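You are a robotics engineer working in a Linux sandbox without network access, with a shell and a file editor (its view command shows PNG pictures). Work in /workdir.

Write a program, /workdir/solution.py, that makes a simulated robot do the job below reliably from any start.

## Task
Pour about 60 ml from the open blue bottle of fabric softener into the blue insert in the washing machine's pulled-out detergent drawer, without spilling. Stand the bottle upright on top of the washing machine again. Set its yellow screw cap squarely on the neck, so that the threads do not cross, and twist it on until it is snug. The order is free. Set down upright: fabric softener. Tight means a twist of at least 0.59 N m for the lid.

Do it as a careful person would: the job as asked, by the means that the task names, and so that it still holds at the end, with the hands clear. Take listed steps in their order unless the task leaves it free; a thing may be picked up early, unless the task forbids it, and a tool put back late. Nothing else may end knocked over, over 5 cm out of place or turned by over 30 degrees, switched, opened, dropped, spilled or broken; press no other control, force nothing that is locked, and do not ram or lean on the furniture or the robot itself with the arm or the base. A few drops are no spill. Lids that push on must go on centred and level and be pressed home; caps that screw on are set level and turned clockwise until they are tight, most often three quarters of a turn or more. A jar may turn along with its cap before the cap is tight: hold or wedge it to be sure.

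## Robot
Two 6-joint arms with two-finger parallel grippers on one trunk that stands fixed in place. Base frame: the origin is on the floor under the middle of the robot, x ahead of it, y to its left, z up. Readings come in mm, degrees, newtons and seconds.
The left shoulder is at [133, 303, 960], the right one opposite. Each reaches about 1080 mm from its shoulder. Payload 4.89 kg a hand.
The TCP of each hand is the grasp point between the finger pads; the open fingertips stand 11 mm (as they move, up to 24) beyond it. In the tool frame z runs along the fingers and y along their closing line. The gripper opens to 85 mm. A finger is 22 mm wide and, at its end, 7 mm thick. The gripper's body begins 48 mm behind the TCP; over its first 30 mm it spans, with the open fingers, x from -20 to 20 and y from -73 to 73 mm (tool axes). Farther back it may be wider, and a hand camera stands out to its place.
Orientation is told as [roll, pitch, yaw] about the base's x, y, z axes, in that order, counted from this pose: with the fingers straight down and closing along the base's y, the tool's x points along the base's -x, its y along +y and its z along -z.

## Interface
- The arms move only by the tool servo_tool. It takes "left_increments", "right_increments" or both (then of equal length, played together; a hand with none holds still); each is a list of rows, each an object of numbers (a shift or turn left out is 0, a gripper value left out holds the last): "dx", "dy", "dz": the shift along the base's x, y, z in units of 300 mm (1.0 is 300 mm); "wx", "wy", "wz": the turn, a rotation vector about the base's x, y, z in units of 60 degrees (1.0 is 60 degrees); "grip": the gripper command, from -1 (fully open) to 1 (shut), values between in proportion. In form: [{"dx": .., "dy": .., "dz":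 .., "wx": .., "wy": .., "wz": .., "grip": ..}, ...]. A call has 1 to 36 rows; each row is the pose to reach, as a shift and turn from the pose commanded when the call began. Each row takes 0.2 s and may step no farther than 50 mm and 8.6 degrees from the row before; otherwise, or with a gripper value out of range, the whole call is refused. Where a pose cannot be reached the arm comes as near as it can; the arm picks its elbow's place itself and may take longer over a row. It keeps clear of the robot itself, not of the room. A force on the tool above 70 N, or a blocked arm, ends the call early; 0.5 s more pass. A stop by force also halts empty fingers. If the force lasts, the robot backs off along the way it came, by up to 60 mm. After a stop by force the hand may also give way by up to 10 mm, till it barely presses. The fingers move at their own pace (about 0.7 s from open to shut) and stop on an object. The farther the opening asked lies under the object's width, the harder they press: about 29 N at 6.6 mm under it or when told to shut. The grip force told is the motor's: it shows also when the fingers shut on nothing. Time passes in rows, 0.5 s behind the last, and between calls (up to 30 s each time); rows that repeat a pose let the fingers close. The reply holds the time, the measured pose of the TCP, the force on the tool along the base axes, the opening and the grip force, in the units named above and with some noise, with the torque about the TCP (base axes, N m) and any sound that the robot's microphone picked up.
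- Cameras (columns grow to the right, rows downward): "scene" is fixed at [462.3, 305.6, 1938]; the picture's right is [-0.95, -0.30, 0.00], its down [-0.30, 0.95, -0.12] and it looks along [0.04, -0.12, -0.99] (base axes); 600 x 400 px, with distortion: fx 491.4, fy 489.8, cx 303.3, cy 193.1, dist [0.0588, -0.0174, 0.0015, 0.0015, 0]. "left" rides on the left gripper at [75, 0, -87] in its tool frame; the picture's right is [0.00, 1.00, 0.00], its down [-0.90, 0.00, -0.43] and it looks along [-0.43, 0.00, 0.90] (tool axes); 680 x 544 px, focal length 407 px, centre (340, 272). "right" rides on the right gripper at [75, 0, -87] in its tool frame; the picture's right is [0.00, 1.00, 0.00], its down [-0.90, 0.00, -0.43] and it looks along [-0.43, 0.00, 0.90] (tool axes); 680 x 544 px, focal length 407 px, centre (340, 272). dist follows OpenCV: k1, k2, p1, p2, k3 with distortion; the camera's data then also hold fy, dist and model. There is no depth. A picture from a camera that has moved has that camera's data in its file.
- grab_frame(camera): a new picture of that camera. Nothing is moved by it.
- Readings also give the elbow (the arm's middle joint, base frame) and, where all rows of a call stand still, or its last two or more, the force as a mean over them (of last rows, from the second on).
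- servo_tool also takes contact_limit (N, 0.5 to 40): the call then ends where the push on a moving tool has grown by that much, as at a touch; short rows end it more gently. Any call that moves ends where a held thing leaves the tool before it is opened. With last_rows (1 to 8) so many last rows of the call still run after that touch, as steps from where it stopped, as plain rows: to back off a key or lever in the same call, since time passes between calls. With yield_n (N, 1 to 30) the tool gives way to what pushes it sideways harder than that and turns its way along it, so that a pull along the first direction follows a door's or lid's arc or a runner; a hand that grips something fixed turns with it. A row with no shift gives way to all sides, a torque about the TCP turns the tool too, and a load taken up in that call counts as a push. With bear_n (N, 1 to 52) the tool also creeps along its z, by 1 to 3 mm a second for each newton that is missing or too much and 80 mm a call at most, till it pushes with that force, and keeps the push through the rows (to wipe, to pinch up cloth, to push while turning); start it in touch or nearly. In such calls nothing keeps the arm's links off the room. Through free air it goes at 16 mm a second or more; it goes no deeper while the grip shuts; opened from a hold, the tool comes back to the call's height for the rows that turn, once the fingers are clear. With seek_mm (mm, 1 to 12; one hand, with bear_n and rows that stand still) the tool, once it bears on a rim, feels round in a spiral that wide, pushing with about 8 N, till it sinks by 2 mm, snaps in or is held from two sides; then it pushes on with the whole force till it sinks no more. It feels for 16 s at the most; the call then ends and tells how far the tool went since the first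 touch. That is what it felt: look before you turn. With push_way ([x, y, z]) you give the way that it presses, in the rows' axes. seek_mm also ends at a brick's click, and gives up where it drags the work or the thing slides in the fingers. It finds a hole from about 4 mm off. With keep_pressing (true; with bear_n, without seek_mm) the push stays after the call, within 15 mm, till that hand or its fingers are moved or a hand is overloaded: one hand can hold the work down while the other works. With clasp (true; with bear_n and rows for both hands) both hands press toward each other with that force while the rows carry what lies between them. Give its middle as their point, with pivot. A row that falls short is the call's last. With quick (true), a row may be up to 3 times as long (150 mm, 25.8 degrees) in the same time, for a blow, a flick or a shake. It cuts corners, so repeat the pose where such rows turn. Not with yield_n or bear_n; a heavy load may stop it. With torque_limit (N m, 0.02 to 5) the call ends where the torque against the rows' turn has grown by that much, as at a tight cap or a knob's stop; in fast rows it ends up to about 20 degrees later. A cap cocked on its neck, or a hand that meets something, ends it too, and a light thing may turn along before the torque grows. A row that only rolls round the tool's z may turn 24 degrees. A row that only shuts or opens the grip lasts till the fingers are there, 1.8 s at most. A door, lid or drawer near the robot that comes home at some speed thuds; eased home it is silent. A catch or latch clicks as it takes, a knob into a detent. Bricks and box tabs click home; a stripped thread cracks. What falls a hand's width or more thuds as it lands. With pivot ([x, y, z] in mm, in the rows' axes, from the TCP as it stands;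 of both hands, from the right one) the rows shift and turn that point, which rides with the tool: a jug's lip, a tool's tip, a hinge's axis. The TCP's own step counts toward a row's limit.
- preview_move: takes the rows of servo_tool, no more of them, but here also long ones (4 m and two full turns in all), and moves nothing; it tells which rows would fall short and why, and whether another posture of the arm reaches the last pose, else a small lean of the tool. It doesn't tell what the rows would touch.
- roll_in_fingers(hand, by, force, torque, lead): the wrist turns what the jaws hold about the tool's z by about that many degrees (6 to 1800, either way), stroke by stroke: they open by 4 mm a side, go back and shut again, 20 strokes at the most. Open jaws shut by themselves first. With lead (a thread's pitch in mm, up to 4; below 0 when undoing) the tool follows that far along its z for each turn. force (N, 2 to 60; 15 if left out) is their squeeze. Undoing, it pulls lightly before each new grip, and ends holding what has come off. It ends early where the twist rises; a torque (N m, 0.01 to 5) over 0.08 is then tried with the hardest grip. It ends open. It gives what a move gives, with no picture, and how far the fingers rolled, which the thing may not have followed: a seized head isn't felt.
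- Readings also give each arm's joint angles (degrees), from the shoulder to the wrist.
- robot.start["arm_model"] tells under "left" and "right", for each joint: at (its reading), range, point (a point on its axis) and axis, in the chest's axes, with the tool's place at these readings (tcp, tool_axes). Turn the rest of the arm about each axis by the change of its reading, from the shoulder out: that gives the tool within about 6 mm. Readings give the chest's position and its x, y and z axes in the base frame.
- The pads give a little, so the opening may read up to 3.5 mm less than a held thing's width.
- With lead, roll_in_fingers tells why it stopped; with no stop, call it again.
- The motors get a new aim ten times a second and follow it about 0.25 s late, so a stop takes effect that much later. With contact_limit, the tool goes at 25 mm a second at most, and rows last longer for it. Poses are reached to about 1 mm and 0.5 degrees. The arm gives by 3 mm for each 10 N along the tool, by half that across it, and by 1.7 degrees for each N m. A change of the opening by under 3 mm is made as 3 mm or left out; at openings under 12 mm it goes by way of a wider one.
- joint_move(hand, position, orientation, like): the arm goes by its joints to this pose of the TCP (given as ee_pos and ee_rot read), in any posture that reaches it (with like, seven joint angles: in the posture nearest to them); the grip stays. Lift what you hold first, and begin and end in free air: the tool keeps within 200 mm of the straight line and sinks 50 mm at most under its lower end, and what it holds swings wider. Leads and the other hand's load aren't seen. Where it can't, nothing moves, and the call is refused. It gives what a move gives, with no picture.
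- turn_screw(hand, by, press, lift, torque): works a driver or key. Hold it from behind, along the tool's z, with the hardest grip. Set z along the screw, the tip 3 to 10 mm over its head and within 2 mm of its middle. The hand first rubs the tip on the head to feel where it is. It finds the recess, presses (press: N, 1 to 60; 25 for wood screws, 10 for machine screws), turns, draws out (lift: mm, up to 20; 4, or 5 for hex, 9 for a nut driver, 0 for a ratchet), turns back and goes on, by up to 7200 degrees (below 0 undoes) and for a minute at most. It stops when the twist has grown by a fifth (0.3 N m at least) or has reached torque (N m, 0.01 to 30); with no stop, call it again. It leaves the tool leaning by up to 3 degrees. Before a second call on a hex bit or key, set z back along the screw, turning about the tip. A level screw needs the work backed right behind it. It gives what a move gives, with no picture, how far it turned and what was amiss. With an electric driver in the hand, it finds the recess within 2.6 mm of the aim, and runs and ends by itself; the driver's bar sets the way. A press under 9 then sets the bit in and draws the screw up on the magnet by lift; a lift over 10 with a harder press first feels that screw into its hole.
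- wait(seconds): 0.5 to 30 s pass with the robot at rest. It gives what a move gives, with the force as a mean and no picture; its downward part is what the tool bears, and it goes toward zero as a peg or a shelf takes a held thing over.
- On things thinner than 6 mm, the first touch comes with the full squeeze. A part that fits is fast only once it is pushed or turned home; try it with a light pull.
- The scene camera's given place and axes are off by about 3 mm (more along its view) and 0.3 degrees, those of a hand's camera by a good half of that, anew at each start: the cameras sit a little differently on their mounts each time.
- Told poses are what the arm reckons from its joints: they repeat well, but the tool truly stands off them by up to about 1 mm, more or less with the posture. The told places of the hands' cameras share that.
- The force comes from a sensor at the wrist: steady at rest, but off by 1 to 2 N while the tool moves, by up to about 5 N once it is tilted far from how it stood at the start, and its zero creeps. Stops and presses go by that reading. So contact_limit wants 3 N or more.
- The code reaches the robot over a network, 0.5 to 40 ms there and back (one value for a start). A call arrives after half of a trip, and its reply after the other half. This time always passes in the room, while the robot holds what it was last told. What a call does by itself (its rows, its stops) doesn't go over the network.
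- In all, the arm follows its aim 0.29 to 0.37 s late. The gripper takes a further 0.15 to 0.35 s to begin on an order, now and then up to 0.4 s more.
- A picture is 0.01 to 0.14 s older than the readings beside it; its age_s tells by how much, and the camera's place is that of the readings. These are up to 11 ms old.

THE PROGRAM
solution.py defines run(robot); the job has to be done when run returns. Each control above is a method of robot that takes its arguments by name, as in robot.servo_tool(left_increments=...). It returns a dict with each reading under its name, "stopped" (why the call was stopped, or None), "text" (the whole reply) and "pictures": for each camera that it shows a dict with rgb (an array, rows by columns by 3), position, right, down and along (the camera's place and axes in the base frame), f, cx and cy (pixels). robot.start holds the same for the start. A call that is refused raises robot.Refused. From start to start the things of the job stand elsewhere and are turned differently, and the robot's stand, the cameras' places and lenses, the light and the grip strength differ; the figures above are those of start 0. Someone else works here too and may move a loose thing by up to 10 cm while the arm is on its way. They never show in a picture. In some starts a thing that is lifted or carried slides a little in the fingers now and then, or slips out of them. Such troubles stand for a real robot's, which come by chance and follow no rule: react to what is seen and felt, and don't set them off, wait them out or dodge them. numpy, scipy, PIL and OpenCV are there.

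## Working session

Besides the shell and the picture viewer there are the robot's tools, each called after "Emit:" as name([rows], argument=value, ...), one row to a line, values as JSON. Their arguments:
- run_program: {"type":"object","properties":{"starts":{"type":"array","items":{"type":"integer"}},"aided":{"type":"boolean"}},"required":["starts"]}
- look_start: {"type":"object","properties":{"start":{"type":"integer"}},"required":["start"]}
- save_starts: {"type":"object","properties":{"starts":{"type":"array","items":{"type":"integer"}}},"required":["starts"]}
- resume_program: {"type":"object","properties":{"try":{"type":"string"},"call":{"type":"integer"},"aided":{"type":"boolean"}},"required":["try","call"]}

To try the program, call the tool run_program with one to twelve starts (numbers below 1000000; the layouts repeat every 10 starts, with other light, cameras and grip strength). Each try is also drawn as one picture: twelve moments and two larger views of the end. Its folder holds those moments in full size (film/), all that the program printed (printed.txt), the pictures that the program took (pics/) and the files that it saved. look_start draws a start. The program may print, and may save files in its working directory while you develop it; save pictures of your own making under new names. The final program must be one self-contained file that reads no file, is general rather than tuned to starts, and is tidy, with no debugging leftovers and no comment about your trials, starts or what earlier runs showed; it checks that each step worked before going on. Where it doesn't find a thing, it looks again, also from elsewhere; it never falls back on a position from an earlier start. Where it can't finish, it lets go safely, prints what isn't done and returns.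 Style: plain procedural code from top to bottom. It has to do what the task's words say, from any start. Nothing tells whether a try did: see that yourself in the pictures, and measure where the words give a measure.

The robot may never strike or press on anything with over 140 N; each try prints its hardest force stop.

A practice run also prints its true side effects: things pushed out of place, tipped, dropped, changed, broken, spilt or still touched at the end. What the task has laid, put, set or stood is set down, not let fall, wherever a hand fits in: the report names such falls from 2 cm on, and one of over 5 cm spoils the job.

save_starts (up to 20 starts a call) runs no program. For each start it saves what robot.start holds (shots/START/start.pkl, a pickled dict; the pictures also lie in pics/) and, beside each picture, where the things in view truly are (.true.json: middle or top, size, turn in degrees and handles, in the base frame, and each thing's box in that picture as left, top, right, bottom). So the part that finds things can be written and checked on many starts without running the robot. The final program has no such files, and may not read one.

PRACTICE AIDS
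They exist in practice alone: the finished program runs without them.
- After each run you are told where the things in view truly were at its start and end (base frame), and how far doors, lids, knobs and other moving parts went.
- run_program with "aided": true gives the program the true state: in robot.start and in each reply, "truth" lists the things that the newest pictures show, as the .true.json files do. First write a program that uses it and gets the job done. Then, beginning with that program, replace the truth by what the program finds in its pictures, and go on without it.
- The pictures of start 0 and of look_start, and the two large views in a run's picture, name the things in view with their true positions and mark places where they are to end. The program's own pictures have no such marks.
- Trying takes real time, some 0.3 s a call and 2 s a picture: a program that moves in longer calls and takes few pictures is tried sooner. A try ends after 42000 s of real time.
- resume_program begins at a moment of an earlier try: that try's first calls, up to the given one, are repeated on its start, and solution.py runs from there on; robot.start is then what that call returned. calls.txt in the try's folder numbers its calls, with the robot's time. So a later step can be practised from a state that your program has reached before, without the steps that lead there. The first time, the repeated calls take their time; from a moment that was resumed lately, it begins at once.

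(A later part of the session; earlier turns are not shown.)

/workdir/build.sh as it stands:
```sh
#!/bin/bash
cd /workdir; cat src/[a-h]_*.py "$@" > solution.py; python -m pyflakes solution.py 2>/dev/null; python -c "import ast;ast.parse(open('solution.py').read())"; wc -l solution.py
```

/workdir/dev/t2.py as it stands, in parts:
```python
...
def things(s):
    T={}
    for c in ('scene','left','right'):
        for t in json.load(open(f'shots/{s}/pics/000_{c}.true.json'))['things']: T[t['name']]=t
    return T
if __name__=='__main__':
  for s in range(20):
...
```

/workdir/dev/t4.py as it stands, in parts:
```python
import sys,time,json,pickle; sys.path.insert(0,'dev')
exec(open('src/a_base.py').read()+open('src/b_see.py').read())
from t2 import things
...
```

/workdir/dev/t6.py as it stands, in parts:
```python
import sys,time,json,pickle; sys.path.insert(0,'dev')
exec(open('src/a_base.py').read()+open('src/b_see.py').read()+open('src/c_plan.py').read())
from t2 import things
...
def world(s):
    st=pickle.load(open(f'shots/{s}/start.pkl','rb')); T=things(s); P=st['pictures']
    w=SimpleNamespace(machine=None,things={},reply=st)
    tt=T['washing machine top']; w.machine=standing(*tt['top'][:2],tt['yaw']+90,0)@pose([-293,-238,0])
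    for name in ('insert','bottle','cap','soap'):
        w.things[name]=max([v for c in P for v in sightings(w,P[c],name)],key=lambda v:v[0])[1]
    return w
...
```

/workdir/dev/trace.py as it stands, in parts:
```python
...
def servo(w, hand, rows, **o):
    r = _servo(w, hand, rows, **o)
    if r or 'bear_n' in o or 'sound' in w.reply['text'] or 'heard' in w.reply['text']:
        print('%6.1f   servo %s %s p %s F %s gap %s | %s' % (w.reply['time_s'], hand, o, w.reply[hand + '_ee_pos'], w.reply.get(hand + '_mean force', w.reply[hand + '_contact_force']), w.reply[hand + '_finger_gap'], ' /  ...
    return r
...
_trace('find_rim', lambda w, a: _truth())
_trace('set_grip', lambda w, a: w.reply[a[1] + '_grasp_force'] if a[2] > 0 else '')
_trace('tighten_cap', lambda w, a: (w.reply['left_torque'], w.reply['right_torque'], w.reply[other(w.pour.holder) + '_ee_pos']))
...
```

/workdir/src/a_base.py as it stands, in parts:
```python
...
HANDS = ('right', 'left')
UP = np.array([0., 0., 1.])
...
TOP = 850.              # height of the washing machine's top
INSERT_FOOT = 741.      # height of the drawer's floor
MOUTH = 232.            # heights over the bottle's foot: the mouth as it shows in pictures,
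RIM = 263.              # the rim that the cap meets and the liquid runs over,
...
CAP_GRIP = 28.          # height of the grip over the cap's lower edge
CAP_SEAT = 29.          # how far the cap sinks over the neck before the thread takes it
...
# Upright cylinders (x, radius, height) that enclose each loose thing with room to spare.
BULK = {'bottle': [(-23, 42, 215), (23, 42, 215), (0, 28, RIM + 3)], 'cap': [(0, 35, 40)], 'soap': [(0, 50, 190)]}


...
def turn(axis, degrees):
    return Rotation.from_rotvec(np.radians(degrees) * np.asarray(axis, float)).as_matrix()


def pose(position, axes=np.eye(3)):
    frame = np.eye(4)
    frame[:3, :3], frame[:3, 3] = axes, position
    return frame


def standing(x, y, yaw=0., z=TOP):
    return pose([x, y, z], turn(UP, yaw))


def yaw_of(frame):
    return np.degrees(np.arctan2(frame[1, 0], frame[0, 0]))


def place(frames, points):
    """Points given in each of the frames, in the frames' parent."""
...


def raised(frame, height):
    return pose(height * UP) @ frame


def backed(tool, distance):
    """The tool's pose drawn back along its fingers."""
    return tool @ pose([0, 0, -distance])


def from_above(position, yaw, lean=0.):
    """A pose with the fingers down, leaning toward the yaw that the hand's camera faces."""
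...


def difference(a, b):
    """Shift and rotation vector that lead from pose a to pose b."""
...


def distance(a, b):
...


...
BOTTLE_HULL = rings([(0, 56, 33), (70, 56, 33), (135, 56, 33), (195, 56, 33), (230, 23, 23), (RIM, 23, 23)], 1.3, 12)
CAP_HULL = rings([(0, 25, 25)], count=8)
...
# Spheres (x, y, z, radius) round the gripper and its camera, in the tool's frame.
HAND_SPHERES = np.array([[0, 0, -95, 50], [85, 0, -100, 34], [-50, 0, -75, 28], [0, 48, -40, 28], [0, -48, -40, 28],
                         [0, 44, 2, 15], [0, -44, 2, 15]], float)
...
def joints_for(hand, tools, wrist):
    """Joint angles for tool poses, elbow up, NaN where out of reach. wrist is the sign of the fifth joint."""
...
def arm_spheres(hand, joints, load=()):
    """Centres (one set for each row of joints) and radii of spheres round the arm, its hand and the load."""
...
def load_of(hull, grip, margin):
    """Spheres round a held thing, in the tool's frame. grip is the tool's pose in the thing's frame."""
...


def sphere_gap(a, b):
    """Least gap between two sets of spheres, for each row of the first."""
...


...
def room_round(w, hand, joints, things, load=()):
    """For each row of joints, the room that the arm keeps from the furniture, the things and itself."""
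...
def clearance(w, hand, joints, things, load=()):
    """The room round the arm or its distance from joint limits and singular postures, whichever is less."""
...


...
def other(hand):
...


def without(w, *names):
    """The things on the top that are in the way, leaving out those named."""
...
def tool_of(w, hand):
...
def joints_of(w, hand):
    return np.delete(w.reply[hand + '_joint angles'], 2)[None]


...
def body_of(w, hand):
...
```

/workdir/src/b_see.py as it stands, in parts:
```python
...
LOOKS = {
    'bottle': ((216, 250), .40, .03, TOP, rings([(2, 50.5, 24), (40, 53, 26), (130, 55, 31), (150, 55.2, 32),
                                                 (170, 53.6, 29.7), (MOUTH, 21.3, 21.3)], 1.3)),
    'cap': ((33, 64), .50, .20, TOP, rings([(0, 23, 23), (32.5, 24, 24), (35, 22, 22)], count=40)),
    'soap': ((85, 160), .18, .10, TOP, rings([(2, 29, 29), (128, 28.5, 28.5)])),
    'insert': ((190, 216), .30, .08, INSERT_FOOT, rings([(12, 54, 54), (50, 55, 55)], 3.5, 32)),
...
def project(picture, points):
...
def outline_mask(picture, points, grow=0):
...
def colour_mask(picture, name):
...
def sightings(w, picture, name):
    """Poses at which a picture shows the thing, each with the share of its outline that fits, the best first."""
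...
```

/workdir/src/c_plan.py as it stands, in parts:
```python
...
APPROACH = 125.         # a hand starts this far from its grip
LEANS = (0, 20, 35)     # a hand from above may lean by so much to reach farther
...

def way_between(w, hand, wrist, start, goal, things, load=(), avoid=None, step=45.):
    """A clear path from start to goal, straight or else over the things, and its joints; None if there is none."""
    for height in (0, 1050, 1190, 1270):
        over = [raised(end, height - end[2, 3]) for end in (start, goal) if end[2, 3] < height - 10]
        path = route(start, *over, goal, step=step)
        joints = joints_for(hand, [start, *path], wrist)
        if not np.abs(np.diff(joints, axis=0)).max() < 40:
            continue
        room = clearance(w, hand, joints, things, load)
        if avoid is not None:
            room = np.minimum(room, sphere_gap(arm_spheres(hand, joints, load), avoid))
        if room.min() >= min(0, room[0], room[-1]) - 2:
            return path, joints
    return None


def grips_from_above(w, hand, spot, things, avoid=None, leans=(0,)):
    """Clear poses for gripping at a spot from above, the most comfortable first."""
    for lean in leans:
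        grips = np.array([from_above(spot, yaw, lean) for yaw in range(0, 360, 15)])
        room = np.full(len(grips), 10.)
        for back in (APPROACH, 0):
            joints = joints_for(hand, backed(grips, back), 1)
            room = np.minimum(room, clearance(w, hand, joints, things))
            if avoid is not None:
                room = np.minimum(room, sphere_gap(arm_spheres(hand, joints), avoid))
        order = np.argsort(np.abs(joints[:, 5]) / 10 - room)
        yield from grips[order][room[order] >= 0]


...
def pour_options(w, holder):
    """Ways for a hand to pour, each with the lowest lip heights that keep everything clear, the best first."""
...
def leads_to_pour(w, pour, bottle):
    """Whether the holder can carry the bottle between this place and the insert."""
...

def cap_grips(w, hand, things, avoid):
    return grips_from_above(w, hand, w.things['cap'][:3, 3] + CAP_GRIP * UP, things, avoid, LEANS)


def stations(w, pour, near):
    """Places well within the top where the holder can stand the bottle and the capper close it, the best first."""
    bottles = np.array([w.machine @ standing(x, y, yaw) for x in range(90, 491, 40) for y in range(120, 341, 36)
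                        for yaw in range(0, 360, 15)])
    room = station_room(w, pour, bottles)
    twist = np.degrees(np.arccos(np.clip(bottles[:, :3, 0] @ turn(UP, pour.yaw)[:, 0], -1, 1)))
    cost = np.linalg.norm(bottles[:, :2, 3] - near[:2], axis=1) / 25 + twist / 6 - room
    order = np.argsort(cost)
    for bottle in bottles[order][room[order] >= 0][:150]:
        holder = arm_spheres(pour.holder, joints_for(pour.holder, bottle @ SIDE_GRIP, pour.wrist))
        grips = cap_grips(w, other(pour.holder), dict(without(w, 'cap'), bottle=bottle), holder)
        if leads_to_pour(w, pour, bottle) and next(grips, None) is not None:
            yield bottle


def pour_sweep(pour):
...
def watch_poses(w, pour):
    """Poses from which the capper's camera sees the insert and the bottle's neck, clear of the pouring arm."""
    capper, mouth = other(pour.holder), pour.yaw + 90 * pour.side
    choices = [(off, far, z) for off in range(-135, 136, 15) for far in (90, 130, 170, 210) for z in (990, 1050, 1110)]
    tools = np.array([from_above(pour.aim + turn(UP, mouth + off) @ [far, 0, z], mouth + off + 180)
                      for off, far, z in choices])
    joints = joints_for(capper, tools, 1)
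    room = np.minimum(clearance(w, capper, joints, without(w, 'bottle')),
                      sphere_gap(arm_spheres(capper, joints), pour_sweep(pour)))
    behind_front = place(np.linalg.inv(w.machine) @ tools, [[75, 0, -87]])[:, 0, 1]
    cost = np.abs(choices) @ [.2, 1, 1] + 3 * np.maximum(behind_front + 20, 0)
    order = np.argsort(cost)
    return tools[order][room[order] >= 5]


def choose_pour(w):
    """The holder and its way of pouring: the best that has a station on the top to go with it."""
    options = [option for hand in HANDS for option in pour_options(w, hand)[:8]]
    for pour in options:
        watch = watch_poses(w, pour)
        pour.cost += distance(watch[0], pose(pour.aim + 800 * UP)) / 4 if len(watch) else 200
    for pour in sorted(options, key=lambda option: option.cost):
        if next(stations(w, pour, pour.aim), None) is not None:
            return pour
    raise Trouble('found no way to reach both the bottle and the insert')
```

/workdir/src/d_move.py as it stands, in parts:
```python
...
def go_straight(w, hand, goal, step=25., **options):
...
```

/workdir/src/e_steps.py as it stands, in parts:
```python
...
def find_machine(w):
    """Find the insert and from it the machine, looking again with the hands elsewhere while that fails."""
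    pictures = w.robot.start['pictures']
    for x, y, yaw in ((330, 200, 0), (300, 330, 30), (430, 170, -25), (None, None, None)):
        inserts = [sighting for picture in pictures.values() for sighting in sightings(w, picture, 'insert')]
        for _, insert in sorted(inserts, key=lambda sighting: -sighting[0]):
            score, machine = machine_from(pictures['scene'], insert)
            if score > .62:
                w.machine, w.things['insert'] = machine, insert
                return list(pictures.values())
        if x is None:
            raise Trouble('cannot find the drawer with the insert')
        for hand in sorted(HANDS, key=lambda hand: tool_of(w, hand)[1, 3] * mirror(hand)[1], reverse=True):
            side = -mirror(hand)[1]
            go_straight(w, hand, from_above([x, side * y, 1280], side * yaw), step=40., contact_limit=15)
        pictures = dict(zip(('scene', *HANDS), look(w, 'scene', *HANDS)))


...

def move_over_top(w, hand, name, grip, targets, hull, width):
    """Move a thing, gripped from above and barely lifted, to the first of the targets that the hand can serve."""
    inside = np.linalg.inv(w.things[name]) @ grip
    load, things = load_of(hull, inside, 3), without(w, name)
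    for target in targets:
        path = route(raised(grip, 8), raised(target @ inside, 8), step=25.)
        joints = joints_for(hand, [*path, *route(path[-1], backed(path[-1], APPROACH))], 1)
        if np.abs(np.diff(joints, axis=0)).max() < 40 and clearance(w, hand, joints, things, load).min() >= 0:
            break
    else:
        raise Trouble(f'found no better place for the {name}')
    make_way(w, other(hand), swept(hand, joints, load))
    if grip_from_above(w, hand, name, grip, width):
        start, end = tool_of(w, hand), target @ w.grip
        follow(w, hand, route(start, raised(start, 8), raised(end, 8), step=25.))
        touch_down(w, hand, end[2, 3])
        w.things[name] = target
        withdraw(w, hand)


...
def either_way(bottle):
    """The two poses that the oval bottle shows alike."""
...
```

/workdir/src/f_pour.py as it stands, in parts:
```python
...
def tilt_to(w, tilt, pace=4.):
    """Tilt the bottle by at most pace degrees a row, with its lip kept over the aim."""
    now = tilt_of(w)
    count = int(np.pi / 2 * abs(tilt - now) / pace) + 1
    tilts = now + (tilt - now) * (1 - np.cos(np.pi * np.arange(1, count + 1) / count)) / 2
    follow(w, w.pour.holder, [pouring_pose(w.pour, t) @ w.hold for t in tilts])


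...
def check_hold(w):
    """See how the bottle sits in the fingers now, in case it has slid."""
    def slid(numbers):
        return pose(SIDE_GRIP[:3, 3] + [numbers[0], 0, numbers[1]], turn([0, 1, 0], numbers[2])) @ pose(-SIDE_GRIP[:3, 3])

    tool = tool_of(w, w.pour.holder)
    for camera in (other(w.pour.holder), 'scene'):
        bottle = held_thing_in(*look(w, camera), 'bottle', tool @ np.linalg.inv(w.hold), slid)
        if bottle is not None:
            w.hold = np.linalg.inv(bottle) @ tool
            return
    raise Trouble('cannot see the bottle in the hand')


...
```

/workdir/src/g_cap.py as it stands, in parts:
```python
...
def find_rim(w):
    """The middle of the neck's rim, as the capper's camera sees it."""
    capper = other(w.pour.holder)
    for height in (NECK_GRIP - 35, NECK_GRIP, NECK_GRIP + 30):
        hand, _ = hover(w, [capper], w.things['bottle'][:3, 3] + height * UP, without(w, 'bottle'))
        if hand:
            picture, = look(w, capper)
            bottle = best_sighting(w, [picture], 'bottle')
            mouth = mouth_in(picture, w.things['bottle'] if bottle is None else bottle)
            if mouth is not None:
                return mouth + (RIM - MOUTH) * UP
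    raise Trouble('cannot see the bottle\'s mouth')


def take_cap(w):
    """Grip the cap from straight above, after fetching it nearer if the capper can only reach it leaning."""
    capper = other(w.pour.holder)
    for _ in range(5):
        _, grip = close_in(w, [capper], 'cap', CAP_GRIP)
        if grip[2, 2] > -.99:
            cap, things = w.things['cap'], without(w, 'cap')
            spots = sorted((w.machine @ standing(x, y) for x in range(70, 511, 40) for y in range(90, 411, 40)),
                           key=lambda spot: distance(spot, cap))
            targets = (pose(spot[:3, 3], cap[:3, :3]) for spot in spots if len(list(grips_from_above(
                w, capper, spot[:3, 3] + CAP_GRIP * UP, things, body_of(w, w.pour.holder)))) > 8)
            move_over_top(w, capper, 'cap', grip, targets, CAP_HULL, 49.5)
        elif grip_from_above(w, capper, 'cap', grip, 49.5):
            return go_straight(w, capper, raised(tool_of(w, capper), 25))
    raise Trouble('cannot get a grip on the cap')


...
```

```bash
cd /workdir; cat > dev/mock.py <<'E'
import sys,glob,time,json,pickle,traceback; sys.path.insert(0,'dev')
import numpy as np
G={}
exec(''.join(open(f).read() for f in sorted(glob.glob('src/[a-h]_*.py'))),G); globals().update({k:v for k,v in G.items() if not k.startswith('__')})
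from t2 import things
np.set_printoptions(precision=0,suppress=True,linewidth=200)
class Mock:
    class Refused(Exception): pass
    def __init__(s,machine,T,tools,rng,shove=None):
        s.M=machine; s.T=T; s.tool=tools; s.wrist=dict(left=1,right=1); s.gap=dict(left=85.,right=85.); s.held=dict(left=None,right=None); s.t=0; s.rng=rng
        s.worst=(1e9,''); s.log=[]; s.torque=0; s.shove=shove; s.ml=400.; s.poured=0; s.looks=0; s.start=s.reply(); s.start['pictures']={c:c for c in ('scene','left','right')}
    def reply(s,stopped=None,**k):
        r=dict(stopped=stopped,text='',time_s=s.t,**k)
        for h in HANDS:
            r[h+'_ee_pos']=s.tool[h][:3,3].tolist(); r[h+'_ee_rot']=Rotation.from_matrix(s.tool[h][:3,:3]@np.diag([-1.,1,-1])).as_euler('xyz',degrees=True).tolist()
            r[h+'_joint angles']=np.insert(joints_for(h,s.tool[h],s.wrist[h])[0],2,0).tolist(); r[h+'_finger_gap']=s.gap[h]; r[h+'_grasp_force']=30 if s.held[h] else 0
            wt=(s.ml*.0098+.6) if s.held[h] and s.held[h][0]=='bottle' and place(s.T['bottle'],BOTTLE_HULL)[:,2].min()>TOP+.5 or s.T['bottle'][2,2]<.9 and s.held[h] else 0
            r[h+'_mean force']=r[h+'_contact_force']=[0,0,-wt]; r[h+'_torque']=[0,0,s.torque]
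        return r
    def check(s,h,q,tag):
        w=SimpleNamespace(machine=s.M); c,r=arm_spheres(h,q)
        near={n:f for n,f in s.T.items() if n in BULK and not(s.held[h] and s.held[h][0]==n) and np.linalg.norm((f[:3,3]-c[0,-1]/2-c[0,-2]/2)[:2])>(75 if n=='bottle' else 45) and f[2,2]>.99 and abs(f[2,3]-TOP)<30}
        load=load_of(BOTTLE_HULL if s.held[h][0]=='bottle' else CAP_HULL,s.held[h][1],0) if s.held[h] else ()
        o=other(h); g=min(room_round(w,h,q,near,load)[0],sphere_gap((c,r),arm_spheres(o,joints_for(o,s.tool[o],s.wrist[o])))[0])
        if g<s.worst[0]: s.worst=(round(float(g),1),h,tag,s.tool[h][:3,3].round(),round(s.t))
    def put(s,h,T):
        s.tool[h]=T
        if s.held[h]: s.T[s.held[h][0]]=T@np.linalg.inv(s.held[h][1])
        if s.shove and not any(s.held.values()) or s.shove and s.shove=='cap' and not s.held[h]:
            f=s.T[s.shove]
            if np.linalg.norm((T[:3,3]-f[:3,3])[:2])<s.rng.uniform(30,200):
                for _ in range(50):
                    n=pose(np.r_[s.rng.uniform(-70,70,2),0])@f@standing(0,0,s.rng.uniform(-40,40),0); u,v=(np.linalg.inv(s.M)@n)[:2,3]
                    if 60<u<520 and 60<v<420 and all(distance(n,o)>120 for k,o in s.T.items() if k!=s.shove): s.T[s.shove]=n; break
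                s.shove=None
    def flow(s,dt):
        tilt=np.degrees(np.arccos(np.clip(s.T['bottle'][2,2],-1,1))); over=s.ml-(330-(tilt-90)*50) if tilt>60 else 0
        d=max(0,over)*(1-np.exp(-dt*.3)); s.ml-=d; s.poured+=d; s.t+=dt
    def servo_tool(s,left_increments=None,right_increments=None,contact_limit=None,bear_n=None,seek_mm=None,pivot=None,**k):
        h='left' if left_increments else 'right'; rows=left_increments or right_increments; assert 1<=len(rows)<=36
        T0=s.tool[h]; prev=T0; s.flow(.5)
        for i,r in enumerate(rows):
            R=turn(np.array([r.get(k,0) for k in('wx','wy','wz')]),60); pv=np.zeros(3) if pivot is None else np.array(pivot)
            T=pose(T0[:3,3]+pv-R@pv+300*np.array([r.get(k,0) for k in('dx','dy','dz')]),R@T0[:3,:3]); a,b=difference(prev,T); prev=T; s.flow(.2)
            if np.linalg.norm(a)>50 or np.linalg.norm(b)>8.6: raise s.Refused('row too long %s %s'%(a,b))
            q=joints_for(h,T,s.wrist[h])
            if np.isnan(q).any(): s.log.append('unreachable'); return s.reply()
            if s.held[h] and contact_limit and (T@np.linalg.inv(s.held[h][1]))[2,3]<TOP:
                s.put(h,raised(T,TOP-(T@np.linalg.inv(s.held[h][1]))[2,3])); return s.reply('touch')
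            s.put(h,T); s.check(h,q,'servo')
            if s.held[h] and s.held[h][0]=='cap' and getattr(s,'tight',0) and i==0: s.torque+=.2
            if 'grip' in r:
                s.t+=1.5
                if r['grip']<0:
                    if s.held[h] and s.T[s.held[h][0]][2,3]<TOP+10: s.T[s.held[h][0]][2,3]=TOP
                    s.held[h]=None; s.gap[h]=85.
                elif not s.held[h]:
                    s.gap[h]=0
                    for n,z,g in(('cap',28,49.5),('bottle',254,42.5),('bottle',110,61.5)):
                        if np.linalg.norm(s.T[n][:3,3]+z*UP-T[:3,3])<16: s.held[h]=(n,np.linalg.inv(s.T[n])@T); s.gap[h]=g; break
        if bear_n and s.held[h]: s.put(h,raised(s.tool[h],TOP+RIM-CAP_SEAT-s.T['cap'][2,3])); return s.reply('seated' if seek_mm else None)
        return s.reply()
    def joint_move(s,hand,position,orientation,like):
        q0=joints_for(hand,s.tool[hand],s.wrist[hand])[0]; s.wrist[hand]=np.sign(like[5]); s.t+=4; s.log.append('flip '+hand)
        s.put(hand,pose(position,Rotation.from_euler('xyz',orientation,degrees=True).as_matrix()@np.diag([-1.,1,-1])))
        for q in np.linspace(q0,np.delete(like,2),20): s.check(hand,q[None],'joint')
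        return s.reply()
    def wait(s,seconds): s.flow(seconds+.5); return s.reply()
    def grab_frame(s,camera): s.looks+=1; return dict(pictures={camera:camera})
    def roll_in_fingers(s,hand,**k): s.t+=45; s.tight=1; s.held[hand]=None; s.gap[hand]=74; return s.reply('the twist at the wrist rose to the torque asked for',**{'fingers rolled':270})
def play(label,M,T,tools,seed=0,shove=None,verbose=False):
    rng=np.random.default_rng(seed); m=Mock(M,T,tools,rng,shove); W={}
    def sight(w,p,name):
        W['w']=w
        if name=='cap' and m.T['cap'][2,3]>TOP+20: return []
        return [(.9,pose(np.r_[rng.normal(0,4 if p=='scene' else .7,2),0])@m.T[name])]
    G['sightings']=sight; G['machine_from']=lambda p,i:(.9,M@standing(*rng.normal([0,6],4),0,0))
    G['mouth_in']=lambda p,b: m.T['bottle'][:3,3]+MOUTH*UP; G['held_thing_in']=lambda p,n,e,f: m.T[n].copy()
    for n in ('move_over_top','make_way'):
        if n+'_0' not in G: G[n+'_0']=G[n]
    def mot(w,h,name,*a): m.log.append('shift '+name+' '+h); return G['move_over_top_0'](w,h,name,*a)
    G['move_over_top']=mot
    G['print']=(lambda *a:m.log.append(' '.join(map(str,a)))) 
    t0=time.time()
    try: G['run'](m); err=''
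    except Exception as e: err='EXC '+repr(e)+' @ '+' > '.join(f.name for f in traceback.extract_tb(e.__traceback__)[1:])
    p=getattr(W['w'],'pour',None); b=np.linalg.inv(M)@m.T['bottle']
    print(label,'t %.0f cpu %.0f looks %d'%(m.t,time.time()-t0,m.looks),(p.holder,round(p.yaw),p.side,p.wrist,round(p.heights[-1])) if p else None,'station',b[:2,3],round(yaw_of(b)),'ml %.0f'%m.poured,'worst',m.worst,[l for l in m.log if l!='{}' and not l.startswith('{')],err,flush=True)
def real(s):
    st=pickle.load(open(f'shots/{s}/start.pkl','rb')); TT=things(s); P=st['pictures']; w=SimpleNamespace(machine=None,things={},reply=st)
    tt=TT['washing machine top']; w.machine=standing(*tt['top'][:2],tt['yaw']+90,0)@pose([-293,-238,0])
    for name in ('insert','bottle','cap','soap'): w.things[name]=max([v for c in P for v in sightings(w,P[c],name)],key=lambda v:v[0])[1]
    return w.machine,w.things,{h:tool_of(w,h) for h in HANDS}
STANDS=[(-247,-72,0),(-297,-72,0),(-347,-72,0),(-397,-72,0),(-447,-72,0),(-347,-172,0),(-250,-270,45),(-197,-222,45),(-150,-290,45),(100,-420,90),(200,-470,90),(300,-420,90)]
def fake(k):
    rng=np.random.default_rng(k); st=STANDS[k%len(STANDS)]; M=np.linalg.inv(standing(*st,0))
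    while True:
        T=dict(insert=M@standing(107,rng.uniform(-80,-33),0,741),bottle=M@standing(rng.uniform(100,330),rng.uniform(55,360),rng.uniform(0,180)),cap=M@standing(453,148),soap=M@standing(rng.uniform(320,530),rng.uniform(230,410)))
        if distance(T['bottle'],T['soap'])>130 and distance(T['cap'],T['soap'])>85 and distance(T['cap'],T['bottle'])>130: break
    return st,M,T,dict(left=from_above([380,rng.uniform(250,420) if st[2]==0 else 200,1280],0),right=from_above([385,-40 if st[2]==0 else -160,1230],0))
if __name__=='__main__':
    mode=sys.argv[1]; ks=range(int(sys.argv[2]),int(sys.argv[3]))
    for k in ks:
        if mode=='real': play(k,*real(k%20),seed=k,shove=[None,None,'bottle','cap'][k//10%4])
        else: st,*a=fake(k); play((k,st),*a,seed=k,shove=[None,'bottle','cap'][k//12%3])
E
export OMP_NUM_THREADS=1; (python dev/mock.py real 0 10 > /tmp/m1.txt 2>&1 &) ; python dev/mock.py fake 0 12; sleep 5; cat /tmp/m1.txt
```

```text
(0, (-247, -72, 0)) t 59 cpu 4 looks 7 ('right', 150, -1, 1, 876) station [ -16. -264.] -30 ml 0 worst (0.0, 'left', 'servo', array([ 382.,  202., 1104.]), 13) ['shift bottle left'] EXC Refused('row too long [-18.  10.   0.] [ 78. 135.  90.]') @ run > pour_into_insert > tilt_to > follow > servo > servo_tool
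(1, (-297, -72, 0)) t 187 cpu 5 looks 11 ('right', 150, -1, 1, 876) station [ 88. 128.] 150 ml 0 worst (-0.0, 'right', 'servo', array([394., 195., 960.]), 183) ['shift bottle left'] 
(2, (-347, -72, 0)) t 112 cpu 5 looks 10 ('right', 45, 1, -1, 868) station [129. 129.] 45 ml 0 worst (-0.0, 'right', 'servo', array([469., 194., 960.]), 77) ['shift bottle left', 'flip right'] EXC Trouble('the left hand has no clear way to its goal') @ run > close_bottle > seat_cap > travel
(3, (-397, -72, 0)) t 117 cpu 6 looks 10 ('right', 45, 1, -1, 868) station [122. 125.] 45 ml 0 worst (0.0, 'left', 'servo', array([ 559.,  341., 1104.]), 15) ['shift bottle left', 'flip right'] EXC Trouble('the left hand has no clear way to its goal') @ run > close_bottle > seat_cap > travel
(4, (-447, -72, 0)) t 111 cpu 5 looks 10 ('right', 60, 1, -1, 876) station [128. 127.] 60 ml 0 worst (-0.0, 'left', 'servo', array([ 575.,  307., 1104.]), 14) ['shift bottle left', 'flip right'] EXC Trouble('found no way to bring the cap over the neck') @ run > close_bottle > seat_cap
(5, (-347, -172, 0)) t 57 cpu 4 looks 7 ('right', 30, 1, -1, 868) station [ 228. -279.] -150 ml 0 worst (-6.7, 'right', 'joint', array([ 398.,  228., 1250.]), 21) ['shift bottle left', 'flip right'] EXC Refused('row too long [20. 15.  0.] [  78. -135.  -90.]') @ run > pour_into_insert > tilt_to > follow > servo > servo_tool
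(6, (-250, -270, 45)) t 186 cpu 5 looks 11 ('left', -30, 1, -1, 876) station [213. 132.] 15 ml 0 worst (-0.0, 'left', 'servo', array([603., -38., 960.]), 182) ['shift bottle right', 'flip left'] 
(7, (-197, -222, 45)) t 108 cpu 5 looks 9 ('right', 165, -1, 1, 868) station [170. 131.] 165 ml 0 worst (-0.7, 'left', 'servo', array([ 645.,  -78., 1069.]), 106) ['shift bottle left', 'shift cap left'] EXC Trouble('found no better place for the cap') @ run > close_bottle > take_cap > mot > move_over_top
(8, (-150, -290, 45)) t 112 cpu 5 looks 10 ('right', 45, -1, -1, 868) station [ 86. 130.] 75 ml 0 worst (-1.2, 'left', 'servo', array([712., -77., 995.]), 92) ['flip right', 'shift cap left'] EXC Trouble('the left hand has no clear way to its goal') @ run > close_bottle > seat_cap > travel
(9, (100, -420, 90)) t 52 cpu 4 looks 7 ('left', 210, 1, 1, 868) station [-107. -169.] 120 ml 0 worst (0.0, 'right', 'servo', array([ 547.,  -32., 1104.]), 12) ['shift bottle right'] EXC Refused('row too long [-15. -11.  -1.] [  78. -135.   90.]') @ run > pour_into_insert > tilt_to > follow > servo > servo_tool
(10, (200, -470, 90)) t 177 cpu 5 looks 11 ('left', 210, 1, 1, 868) station [173. 129.] -30 ml 0 worst (-0.0, 'left', 'servo', array([604.,  35., 960.]), 174) ['shift bottle right'] 
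(11, (300, -420, 90)) t 183 cpu 4 looks 11 ('left', 180, 1, 1, 876) station [212. 126.] -45 ml 0 worst (-0.0, 'left', 'servo', array([553.,  95., 960.]), 179) ['shift bottle right'] 
0 t 65 cpu 5 looks 7 ('right', 60, 1, -1, 868) station [ 333. -175.] -120 ml 0 worst (-0.0, 'left', 'servo', array([ 442.,  346., 1104.]), 16) ['shift bottle left', 'flip right'] EXC Refused('row too long [ 9. 18. -0.] [-135.   78.   90.]') @ run > pour_into_insert > tilt_to > follow > servo > servo_tool
1 t 165 cpu 5 looks 9 ('right', 45, 1, -1, 868) station [128. 128.] 45 ml 0 worst (-0.0, 'right', 'servo', array([468., 193., 960.]), 162) ['flip right'] 
2 t 118 cpu 5 looks 11 ('right', 30, 1, -1, 868) station [129. 129.] 30 ml 0 worst (-1.4, 'left', 'servo', array([801., 217., 886.]), 102) ['flip right', 'shift cap left'] EXC Trouble('the left hand has no clear way to its goal') @ run > close_bottle > seat_cap > travel
3 t 116 cpu 5 looks 10 ('right', 45, 1, -1, 868) station [162. 125.] 45 ml 0 worst (-6.2, 'left', 'servo', array([ 244.,   98., 1050.]), 104) ['shift bottle left', 'flip right'] EXC Trouble('the left hand has no clear way to its goal') @ run > close_bottle > seat_cap > travel
4 t 120 cpu 6 looks 10 ('right', 45, 1, -1, 868) station [128. 127.] 45 ml 0 worst (-0.0, 'right', 'servo', array([518., 192., 960.]), 84) ['shift bottle left', 'flip right'] EXC Trouble('the left hand has no clear way to its goal') @ run > close_bottle > seat_cap > travel
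5 t 98 cpu 5 looks 9 ('right', 45, 1, -1, 868) station [128. 123.] 45 ml 0 worst (0.0, 'right', 'servo', array([468., 188., 960.]), 63) ['flip right'] EXC Trouble('the left hand has no clear way to its goal') @ run > close_bottle > seat_cap > travel
6 t 111 cpu 5 looks 10 ('right', 15, 1, -1, 876) station [133. 132.] 30 ml 0 worst (-4.4, 'right', 'joint', array([ 452.,  172., 1250.]), 23) ['shift bottle left', 'flip right'] EXC Trouble('the left hand has no clear way to its goal') @ run > close_bottle > seat_cap > travel
7 t 109 cpu 5 looks 9 ('right', 165, -1, 1, 876) station [170. 131.] 165 ml 0 worst (-1.5, 'left', 'servo', array([ 641.,  -72., 1069.]), 108) ['shift bottle left', 'shift cap left'] EXC Trouble('found no better place for the cap') @ run > close_bottle > take_cap > mot > move_over_top
8 t 187 cpu 4 looks 11 ('right', 150, -1, 1, 884) station [ 86. 130.] 150 ml 0 worst (-2.2, 'right', 'servo', array([399.,  -1., 985.]), 67) ['shift bottle left'] 
9 t 186 cpu 6 looks 11 ('right', 30, 1, -1, 868) station [132. 127.] 30 ml 0 worst (-9.4, 'left', 'servo', array([ 441.,  423., 1276.]), 1) ['shift bottle left', 'flip right'] 
```

```bash
cd /workdir; cat > dev/sub.py <<'E'
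def sub(f,a,b):
    f='/workdir/'+f; s=open(f).read(); assert s.count(a)>=1,(f,a); open(f,'w').write(s.replace(a,b))
def swap(f,name,new):
    import re
    f='/workdir/'+f; s=open(f).read(); a=s.index('def '+name+'('); m=re.search(r'\n\n\n(?=\S)|\n*\Z',s[a:]); open(f,'w').write(s[:a]+new.strip('\n')+s[a+m.start():])
E
python - <<'E'
import sys; sys.path.insert(0,'dev')
from sub import *
swap('src/a_base.py','route','''
def between(a, b, parts):
    """Poses at these parts of the straight way from a to b."""
    shift, rotation = difference(a, b)
    frames = np.tile(a, (len(parts), 1, 1))
    frames[:, :3, :3] = turn(np.outer(parts, rotation), 1) @ a[:3, :3]
    frames[:, :3, 3] += np.outer(parts, shift)
    return frames


def eased(steps):
    """Parts of a way, from rest to rest, none of which is longer than the steps-th part."""
    count = int(np.pi / 2 * steps) + 1
    return (1 - np.cos(np.pi * np.arange(1, count + 1) / count)) / 2


def route(*poses, step=45.):
    """Poses on straight lines through the given ones, at most step mm and a sixth as many degrees apart."""
    legs = []
    for a, b in zip(poses, poses[1:]):
        shift, rotation = np.linalg.norm(difference(a, b), axis=1)
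        legs.append(between(a, b, eased(max(shift, 6 * rotation) / step)))
    return np.concatenate(legs)
''')
sub('src/a_base.py',"'soap': [(0, 50, 190)]}","\n        'soap': [(0, 39, 140), (0, 28, 186)]}")
sub('src/a_base.py',"'cap': [(0, 35, 40)], \n","'cap': [(0, 35, 40)],\n")
sub('src/a_base.py',"[[0, 0, -95, 50]","[[0, 0, -95, 46]")
swap('src/c_plan.py','way_between','''
def room_at(w, hand, wrist, tools, things, load=(), avoid=None):
    """The joints for tool poses and the clearance at each, also from the spheres to avoid."""
    joints = joints_for(hand, tools, wrist)
    room = clearance(w, hand, joints, things, load)
    if avoid is not None:
        room = np.fmin(room, sphere_gap(arm_spheres(hand, joints, load), avoid))
    return joints, room


def way_between(w, hand, wrist, start, goal, things, load=(), avoid=None, step=45.):
    """A clear path from start to goal and its joints: straight, over the things or by a point aside. Else None."""
    def detours():
        yield []
        for height in (1050, 1190, 1270):
            yield [raised(end, height - end[2, 3]) for end in (start, goal) if end[2, 3] < height - 10]
        shifts = sorted(np.mgrid[-240:241:80, -240:241:80, 0:241:80].reshape(3, -1).T, key=np.linalg.norm)
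        points = np.array([pose(shift) for shift in shifts]) @ between(start, goal, [.5])
        yield from points[room_at(w, hand, wrist, points, things, load, avoid)[1] > 5][:30, None]

    for detour in detours():
        path = route(start, *detour, goal, step=step)
        joints, room = room_at(w, hand, wrist, [start, *path], things, load, avoid)
        if np.abs(np.diff(joints, axis=0)).max() < 40 and room.min() >= min(0, room[0], room[-1]) - 3:
            return path, joints
    return None
''')
swap('src/c_plan.py','grips_from_above','''
def grips_from_above(w, hand, spot, things, avoid=None, leans=(0,)):
    """Clear poses for gripping at a spot from above, the most comfortable first."""
    for lean in leans:
        grips = np.array([from_above(spot, yaw, lean) for yaw in range(0, 360, 15)])
        joints, room = room_at(w, hand, 1, grips, things, (), avoid)
        room = np.minimum(room, room_at(w, hand, 1, backed(grips, APPROACH), things, (), avoid)[1])
        order = np.argsort(np.abs(joints[:, 5]) / 10 - np.minimum(room, 10))
        yield from grips[order][room[order] >= 0]
''')
s=open('src/c_plan.py').read(); a=s.index('def cap_grips'); b=s.index('def stations'); open('src/c_plan.py','w').write(s[:a]+s[b:])
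sub('src/c_plan.py',"def stations(w, pour, near):","def stations(w, pour, near):")
sub('src/c_plan.py',"""        grips = cap_grips(w, other(pour.holder), dict(without(w, 'cap'), bottle=bottle), holder)
        if leads_to_pour(w, pour, bottle) and next(grips, None) is not None:""","""        grips = grips_from_above(w, other(pour.holder), w.things['cap'][:3, 3] + CAP_GRIP * UP,
                                 dict(without(w, 'cap'), bottle=bottle), holder, LEANS)
        if next(grips, None) is not None and leads_to_pour(w, pour, bottle):""")
sub('src/c_plan.py',"""    joints = joints_for(capper, tools, 1)
    room = np.minimum(clearance(w, capper, joints, without(w, 'bottle')),
                      sphere_gap(arm_spheres(capper, joints), pour_sweep(pour)))""","""    _, room = room_at(w, capper, 1, tools, without(w, 'bottle'), (), pour_sweep(pour))""")
sub('src/c_plan.py',"""    for pour in options:
        watch = watch_poses(w, pour)
        pour.cost += distance(watch[0], pose(pour.aim + 800 * UP)) / 4 if len(watch) else 200
""","""    for pour in options:
        watch = watch_poses(w, pour)
        pour.cost += distance(watch[0], pose(pour.aim + 800 * UP)) / 4 if len(watch) else 200
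        if not list(grips_from_above(w, other(pour.holder), w.things['cap'][:3, 3] + CAP_GRIP * UP, {})):
            pour.cost += 40
""")
sub('src/g_cap.py',"return go_straight(w, capper, raised(tool_of(w, capper), 25))","return go_straight(w, capper, backed(grip, APPROACH))")
sub('src/f_pour.py',"""    count = int(np.pi / 2 * abs(tilt - now) / pace) + 1
    tilts = now + (tilt - now) * (1 - np.cos(np.pi * np.arange(1, count + 1) / count)) / 2
""","""    tilts = now + (tilt - now) * eased(abs(tilt - now) / pace)
""")
sub('dev/mock.py',"G['held_thing_in']=lambda p,n,e,f: m.T[n].copy()","G['held_thing_in']=lambda p,n,e,f: max(either_way(m.T[n]),key=lambda b:b[:3,0]@e[:3,0]) if n=='bottle' else pose(m.T[n][:3,3],e[:3,:3])")
E
export OMP_NUM_THREADS=1; (python dev/mock.py real 0 10 > /tmp/m1.txt 2>&1 &) ; python dev/mock.py fake 0 12; sleep 5; cat /tmp/m1.txt; python dev/t4.py | grep soap
```

```text
(0, (-247, -72, 0)) t 187 cpu 5 looks 11 ('right', 150, -1, 1, 876) station [135. 130.] -30 ml 0 worst (-0.0, 'right', 'servo', array([391., 197., 960.]), 184) ['shift bottle left'] 
(1, (-297, -72, 0)) t 187 cpu 4 looks 11 ('right', 150, -1, 1, 876) station [ 88. 128.] 150 ml 0 worst (-0.0, 'right', 'servo', array([394., 195., 960.]), 184) ['shift bottle left'] 
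(2, (-347, -72, 0)) t 182 cpu 5 looks 11 ('right', 45, 1, -1, 868) station [129. 129.] 45 ml 0 worst (-0.0, 'right', 'servo', array([469., 194., 960.]), 178) ['shift bottle left', 'flip right'] 
(3, (-397, -72, 0)) t 186 cpu 5 looks 11 ('right', 45, 1, -1, 868) station [122. 125.] 45 ml 0 worst (-0.0, 'right', 'servo', array([512., 190., 960.]), 182) ['shift bottle left', 'flip right'] 
(4, (-447, -72, 0)) t 180 cpu 5 looks 11 ('right', 60, 1, -1, 876) station [128. 127.] 60 ml 0 worst (-0.0, 'right', 'servo', array([570., 190., 960.]), 177) ['shift bottle left', 'flip right'] 
(5, (-347, -172, 0)) t 184 cpu 5 looks 11 ('right', 30, 1, -1, 868) station [168. 123.] -150 ml 0 worst (-6.7, 'right', 'joint', array([ 398.,  228., 1250.]), 21) ['shift bottle left', 'flip right'] 
(6, (-250, -270, 45)) t 188 cpu 5 looks 11 ('left', -30, 1, -1, 876) station [213. 132.] 15 ml 0 worst (-0.0, 'left', 'servo', array([603., -38., 960.]), 184) ['shift bottle right', 'flip left'] 
(7, (-197, -222, 45)) t 190 cpu 5 looks 11 ('left', -45, 1, -1, 868) station [250. 131.] -180 ml 0 worst (-8.3, 'left', 'servo', array([ 297., -119.,  985.]), 74) ['shift bottle right', 'flip left'] 
(8, (-150, -290, 45)) t 181 cpu 5 looks 11 ('right', 45, -1, -1, 868) station [ 86. 130.] 75 ml 0 worst (-1.2, 'left', 'servo', array([ 711., -104.,  878.]), 100) ['flip right', 'shift cap left'] 
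(9, (100, -420, 90)) t 172 cpu 5 looks 11 ('left', 210, 1, 1, 868) station [ 92. 127.] 135 ml 0 worst (-0.0, 'left', 'servo', array([554.,  15., 960.]), 169) ['shift bottle right'] 
(10, (200, -470, 90)) t 177 cpu 5 looks 11 ('left', 210, 1, 1, 868) station [173. 129.] -30 ml 0 worst (-0.0, 'left', 'servo', array([604.,  35., 960.]), 174) ['shift bottle right'] 
(11, (300, -420, 90)) t 183 cpu 5 looks 11 ('left', 180, 1, 1, 876) station [212. 126.] -45 ml 0 worst (-0.0, 'left', 'servo', array([553.,  95., 960.]), 179) ['shift bottle right'] 
0 t 188 cpu 5 looks 11 ('right', 60, 1, -1, 868) station [135. 130.] -120 ml 0 worst (-0.0, 'left', 'servo', array([ 442.,  346., 1104.]), 16) ['shift bottle left', 'flip right'] 
1 t 164 cpu 5 looks 9 ('right', 45, 1, -1, 868) station [128. 128.] 45 ml 0 worst (-0.0, 'right', 'servo', array([468., 193., 960.]), 160) ['flip right'] 
2 t 183 cpu 5 looks 12 ('right', 30, 1, -1, 868) station [129. 129.] 30 ml 0 worst (-0.0, 'left', 'servo', array([816., 171., 878.]), 101) ['flip right', 'shift cap left'] 
3 t 187 cpu 5 looks 11 ('right', 45, 1, -1, 868) station [162. 125.] 45 ml 0 worst (-6.2, 'left', 'servo', array([ 244.,   98., 1050.]), 106) ['shift bottle left', 'flip right'] 
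4 t 189 cpu 5 looks 11 ('right', 45, 1, -1, 868) station [128. 127.] 45 ml 0 worst (-0.0, 'right', 'servo', array([517., 192., 960.]), 186) ['shift bottle left', 'flip right'] 
5 t 167 cpu 5 looks 10 ('right', 45, 1, -1, 868) station [128. 123.] 45 ml 0 worst (-0.0, 'right', 'servo', array([468., 188., 960.]), 164) ['flip right'] 
6 t 180 cpu 5 looks 11 ('right', 15, 1, -1, 876) station [133. 132.] 30 ml 0 worst (-4.4, 'right', 'joint', array([ 452.,  172., 1250.]), 23) ['shift bottle left', 'flip right'] 
7 t 109 cpu 6 looks 9 ('right', 165, -1, 1, 876) station [170. 131.] 165 ml 0 worst (-1.5, 'left', 'servo', array([ 641.,  -72., 1069.]), 108) ['shift bottle left', 'shift cap left'] EXC Trouble('found no better place for the cap') @ run > close_bottle > take_cap > mot > move_over_top
8 t 187 cpu 5 looks 11 ('right', 150, -1, 1, 884) station [ 86. 130.] 150 ml 0 worst (-2.2, 'right', 'servo', array([399.,  -1., 985.]), 67) ['shift bottle left'] 
9 t 186 cpu 5 looks 11 ('right', 30, 1, -1, 868) station [132. 127.] 30 ml 0 worst (-9.4, 'left', 'servo', array([ 441.,  423., 1276.]), 1) ['shift bottle left', 'flip right'] 
    soap [('scene', 0.41, [716, 403]), ('right', 0.56, [733, 413]), ('left', 1.0, [728, 411])]
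    soap [('scene', 0.59, [-7, -7]), ('left', 0.91, [-4, -1])]
    soap [('scene', 0.41, [782, 303]), ('left', 1.0, [787, 308])]
    soap [('scene', 0.41, [895, 402]), ('left', 0.97, [904, 407])]
    soap [('scene', 0.44, [714, 418]), ('right', 0.53, [726, 414]), ('left', 0.94, [722, 412])]
    soap [('scene', 0.44, [688, 403]), ('right', 0.5, [673, 414]), ('left', 0.62, [676, 409])]
    soap [('scene', 0.47, [941, 414]), ('left', 0.91, [924, 412])]
    soap [('scene', 0.41, [857, -62]), ('right', 0.75, [880, -76]), ('left', 0.69, [874, -80])]
    soap [('scene', 0.47, [737, 469]), ('right', 0.53, [744, 477]), ('left', 0.97, [741, 477])]
    soap [('scene', 0.44, [805, 421]), ('left', 1.0, [820, 408])]
    soap [('scene', 0.41, [716, 408]), ('right', 0.5, [734, 417]), ('left', 0.75, [722, 412])]
    soap [('scene', 0.59, [668, 413]), ('left', 0.88, [671, 411])]
    soap [('scene', 0.44, [784, 307]), ('left', 0.97, [789, 309])]
    soap [('scene', 0.44, [882, 389]), ('left', 0.91, [905, 409])]
    soap [('scene', 0.41, [717, 415]), ('right', 0.56, [729, 406]), ('left', 0.94, [724, 410])]
    soap [('scene', 0.53, [674, 416]), ('right', 0.47, [675, 410]), ('left', 0.72, [671, 410])]
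    soap [('scene', 0.72, [916, 411]), ('left', 0.78, [920, 410])]
    soap [('scene', 0.47, [869, -71]), ('right', 0.84, [874, -82]), ('left', 0.88, [871, -81])]
    soap [('scene', 0.44, [729, 469]), ('right', 0.41, [738, 473]), ('left', 1.0, [738, 474])]
    soap [('scene', 0.41, [812, 415]), ('left', 1.0, [826, 413])]
```

```bash
cd /workdir; cat > dev/t8.py <<'E'
import sys; sys.path.insert(0,'dev')
from t6 import *
from PIL import Image
ims=[]
for s in (0,2,3,5,6,7,9,13):
    w=world(s); p=w.reply['pictures']['scene']; m=colour_mask(p,'soap'); c=project(p,place(w.things['soap'],[[0,0,80]]))[0].astype(int)
    a=np.pad(p['rgb'],((50,50),(50,50),(0,0)))[c[1]+15:c[1]+85,c[0]+15:c[0]+85]; b=np.pad(m,50)[c[1]+15:c[1]+85,c[0]+15:c[0]+85]; o=np.pad(outline_mask(p,place(w.things['soap'],LOOKS['soap'][4])),50)[c[1]+15:c[1]+85,c[0]+15:c[0]+85]
    ims.append(cv2.resize(np.vstack([a,np.dstack([b,o,o]).astype(np.uint8)*255]),None,fx=3,fy=3,interpolation=0))
Image.fromarray(np.hstack(ims)).save('dev/a.png')
E
python dev/t8.py; cat > dev/t9.py <<'E'
import sys; sys.path.insert(0,'dev')
from mock import *
o=G['hover']
def hv(w,hands,spot,things):
    r=o(w,hands,spot,things); sys.stdout.write('hover %s %s %s n0=%d\n'%(spot,r[0],None if r[1] is None else r[1][:3,2]*100,len(list(grips_from_above(w,hands[0],spot,things,body_of(w,other(hands[0]))))))); return r
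G['hover']=hv
M,T,tools=real(7); w=SimpleNamespace(machine=M,things=dict(T))
for h in HANDS:
    for p in pour_options(w,h)[:5]: print(h,round(p.yaw),p.side,p.wrist,round(p.cost),len(watch_poses(w,p)),next(stations(w,p,p.aim),None) is not None)
play(7,M,T,tools,seed=7)
E
python dev/t9.py
```

```text
right 165 -1 1 842 125 True
right 225 1 1 866 0 True
right 180 -1 1 875 113 True
right 30 -1 -1 885 56 True
right 210 -1 1 889 70 True
left -45 1 -1 869 42 True
left 285 1 -1 870 54 True
left 225 1 1 878 122 False
left 300 1 -1 882 50 True
left 210 1 1 886 124 False
hover [ 738.   81. 1104.] left [ 33.  -9. -94.] n0=0
hover [ 510.  -10. 1104.] left [   0.   -0. -100.] n0=23
hover [ 510.  -10. 1069.] left [   0.   -0. -100.] n0=23
hover [ 715. -186.  878.] left [-15. -55. -82.] n0=0
7 t 109 cpu 5 looks 9 ('right', 165, -1, 1, 876) station [170. 131.] 165 ml 0 worst (-1.5, 'left', 'servo', array([ 641.,  -72., 1069.]), 108) ['shift bottle left', 'shift cap left'] EXC Trouble('found no better place for the cap') @ run > close_bottle > take_cap > mot > move_over_top
```

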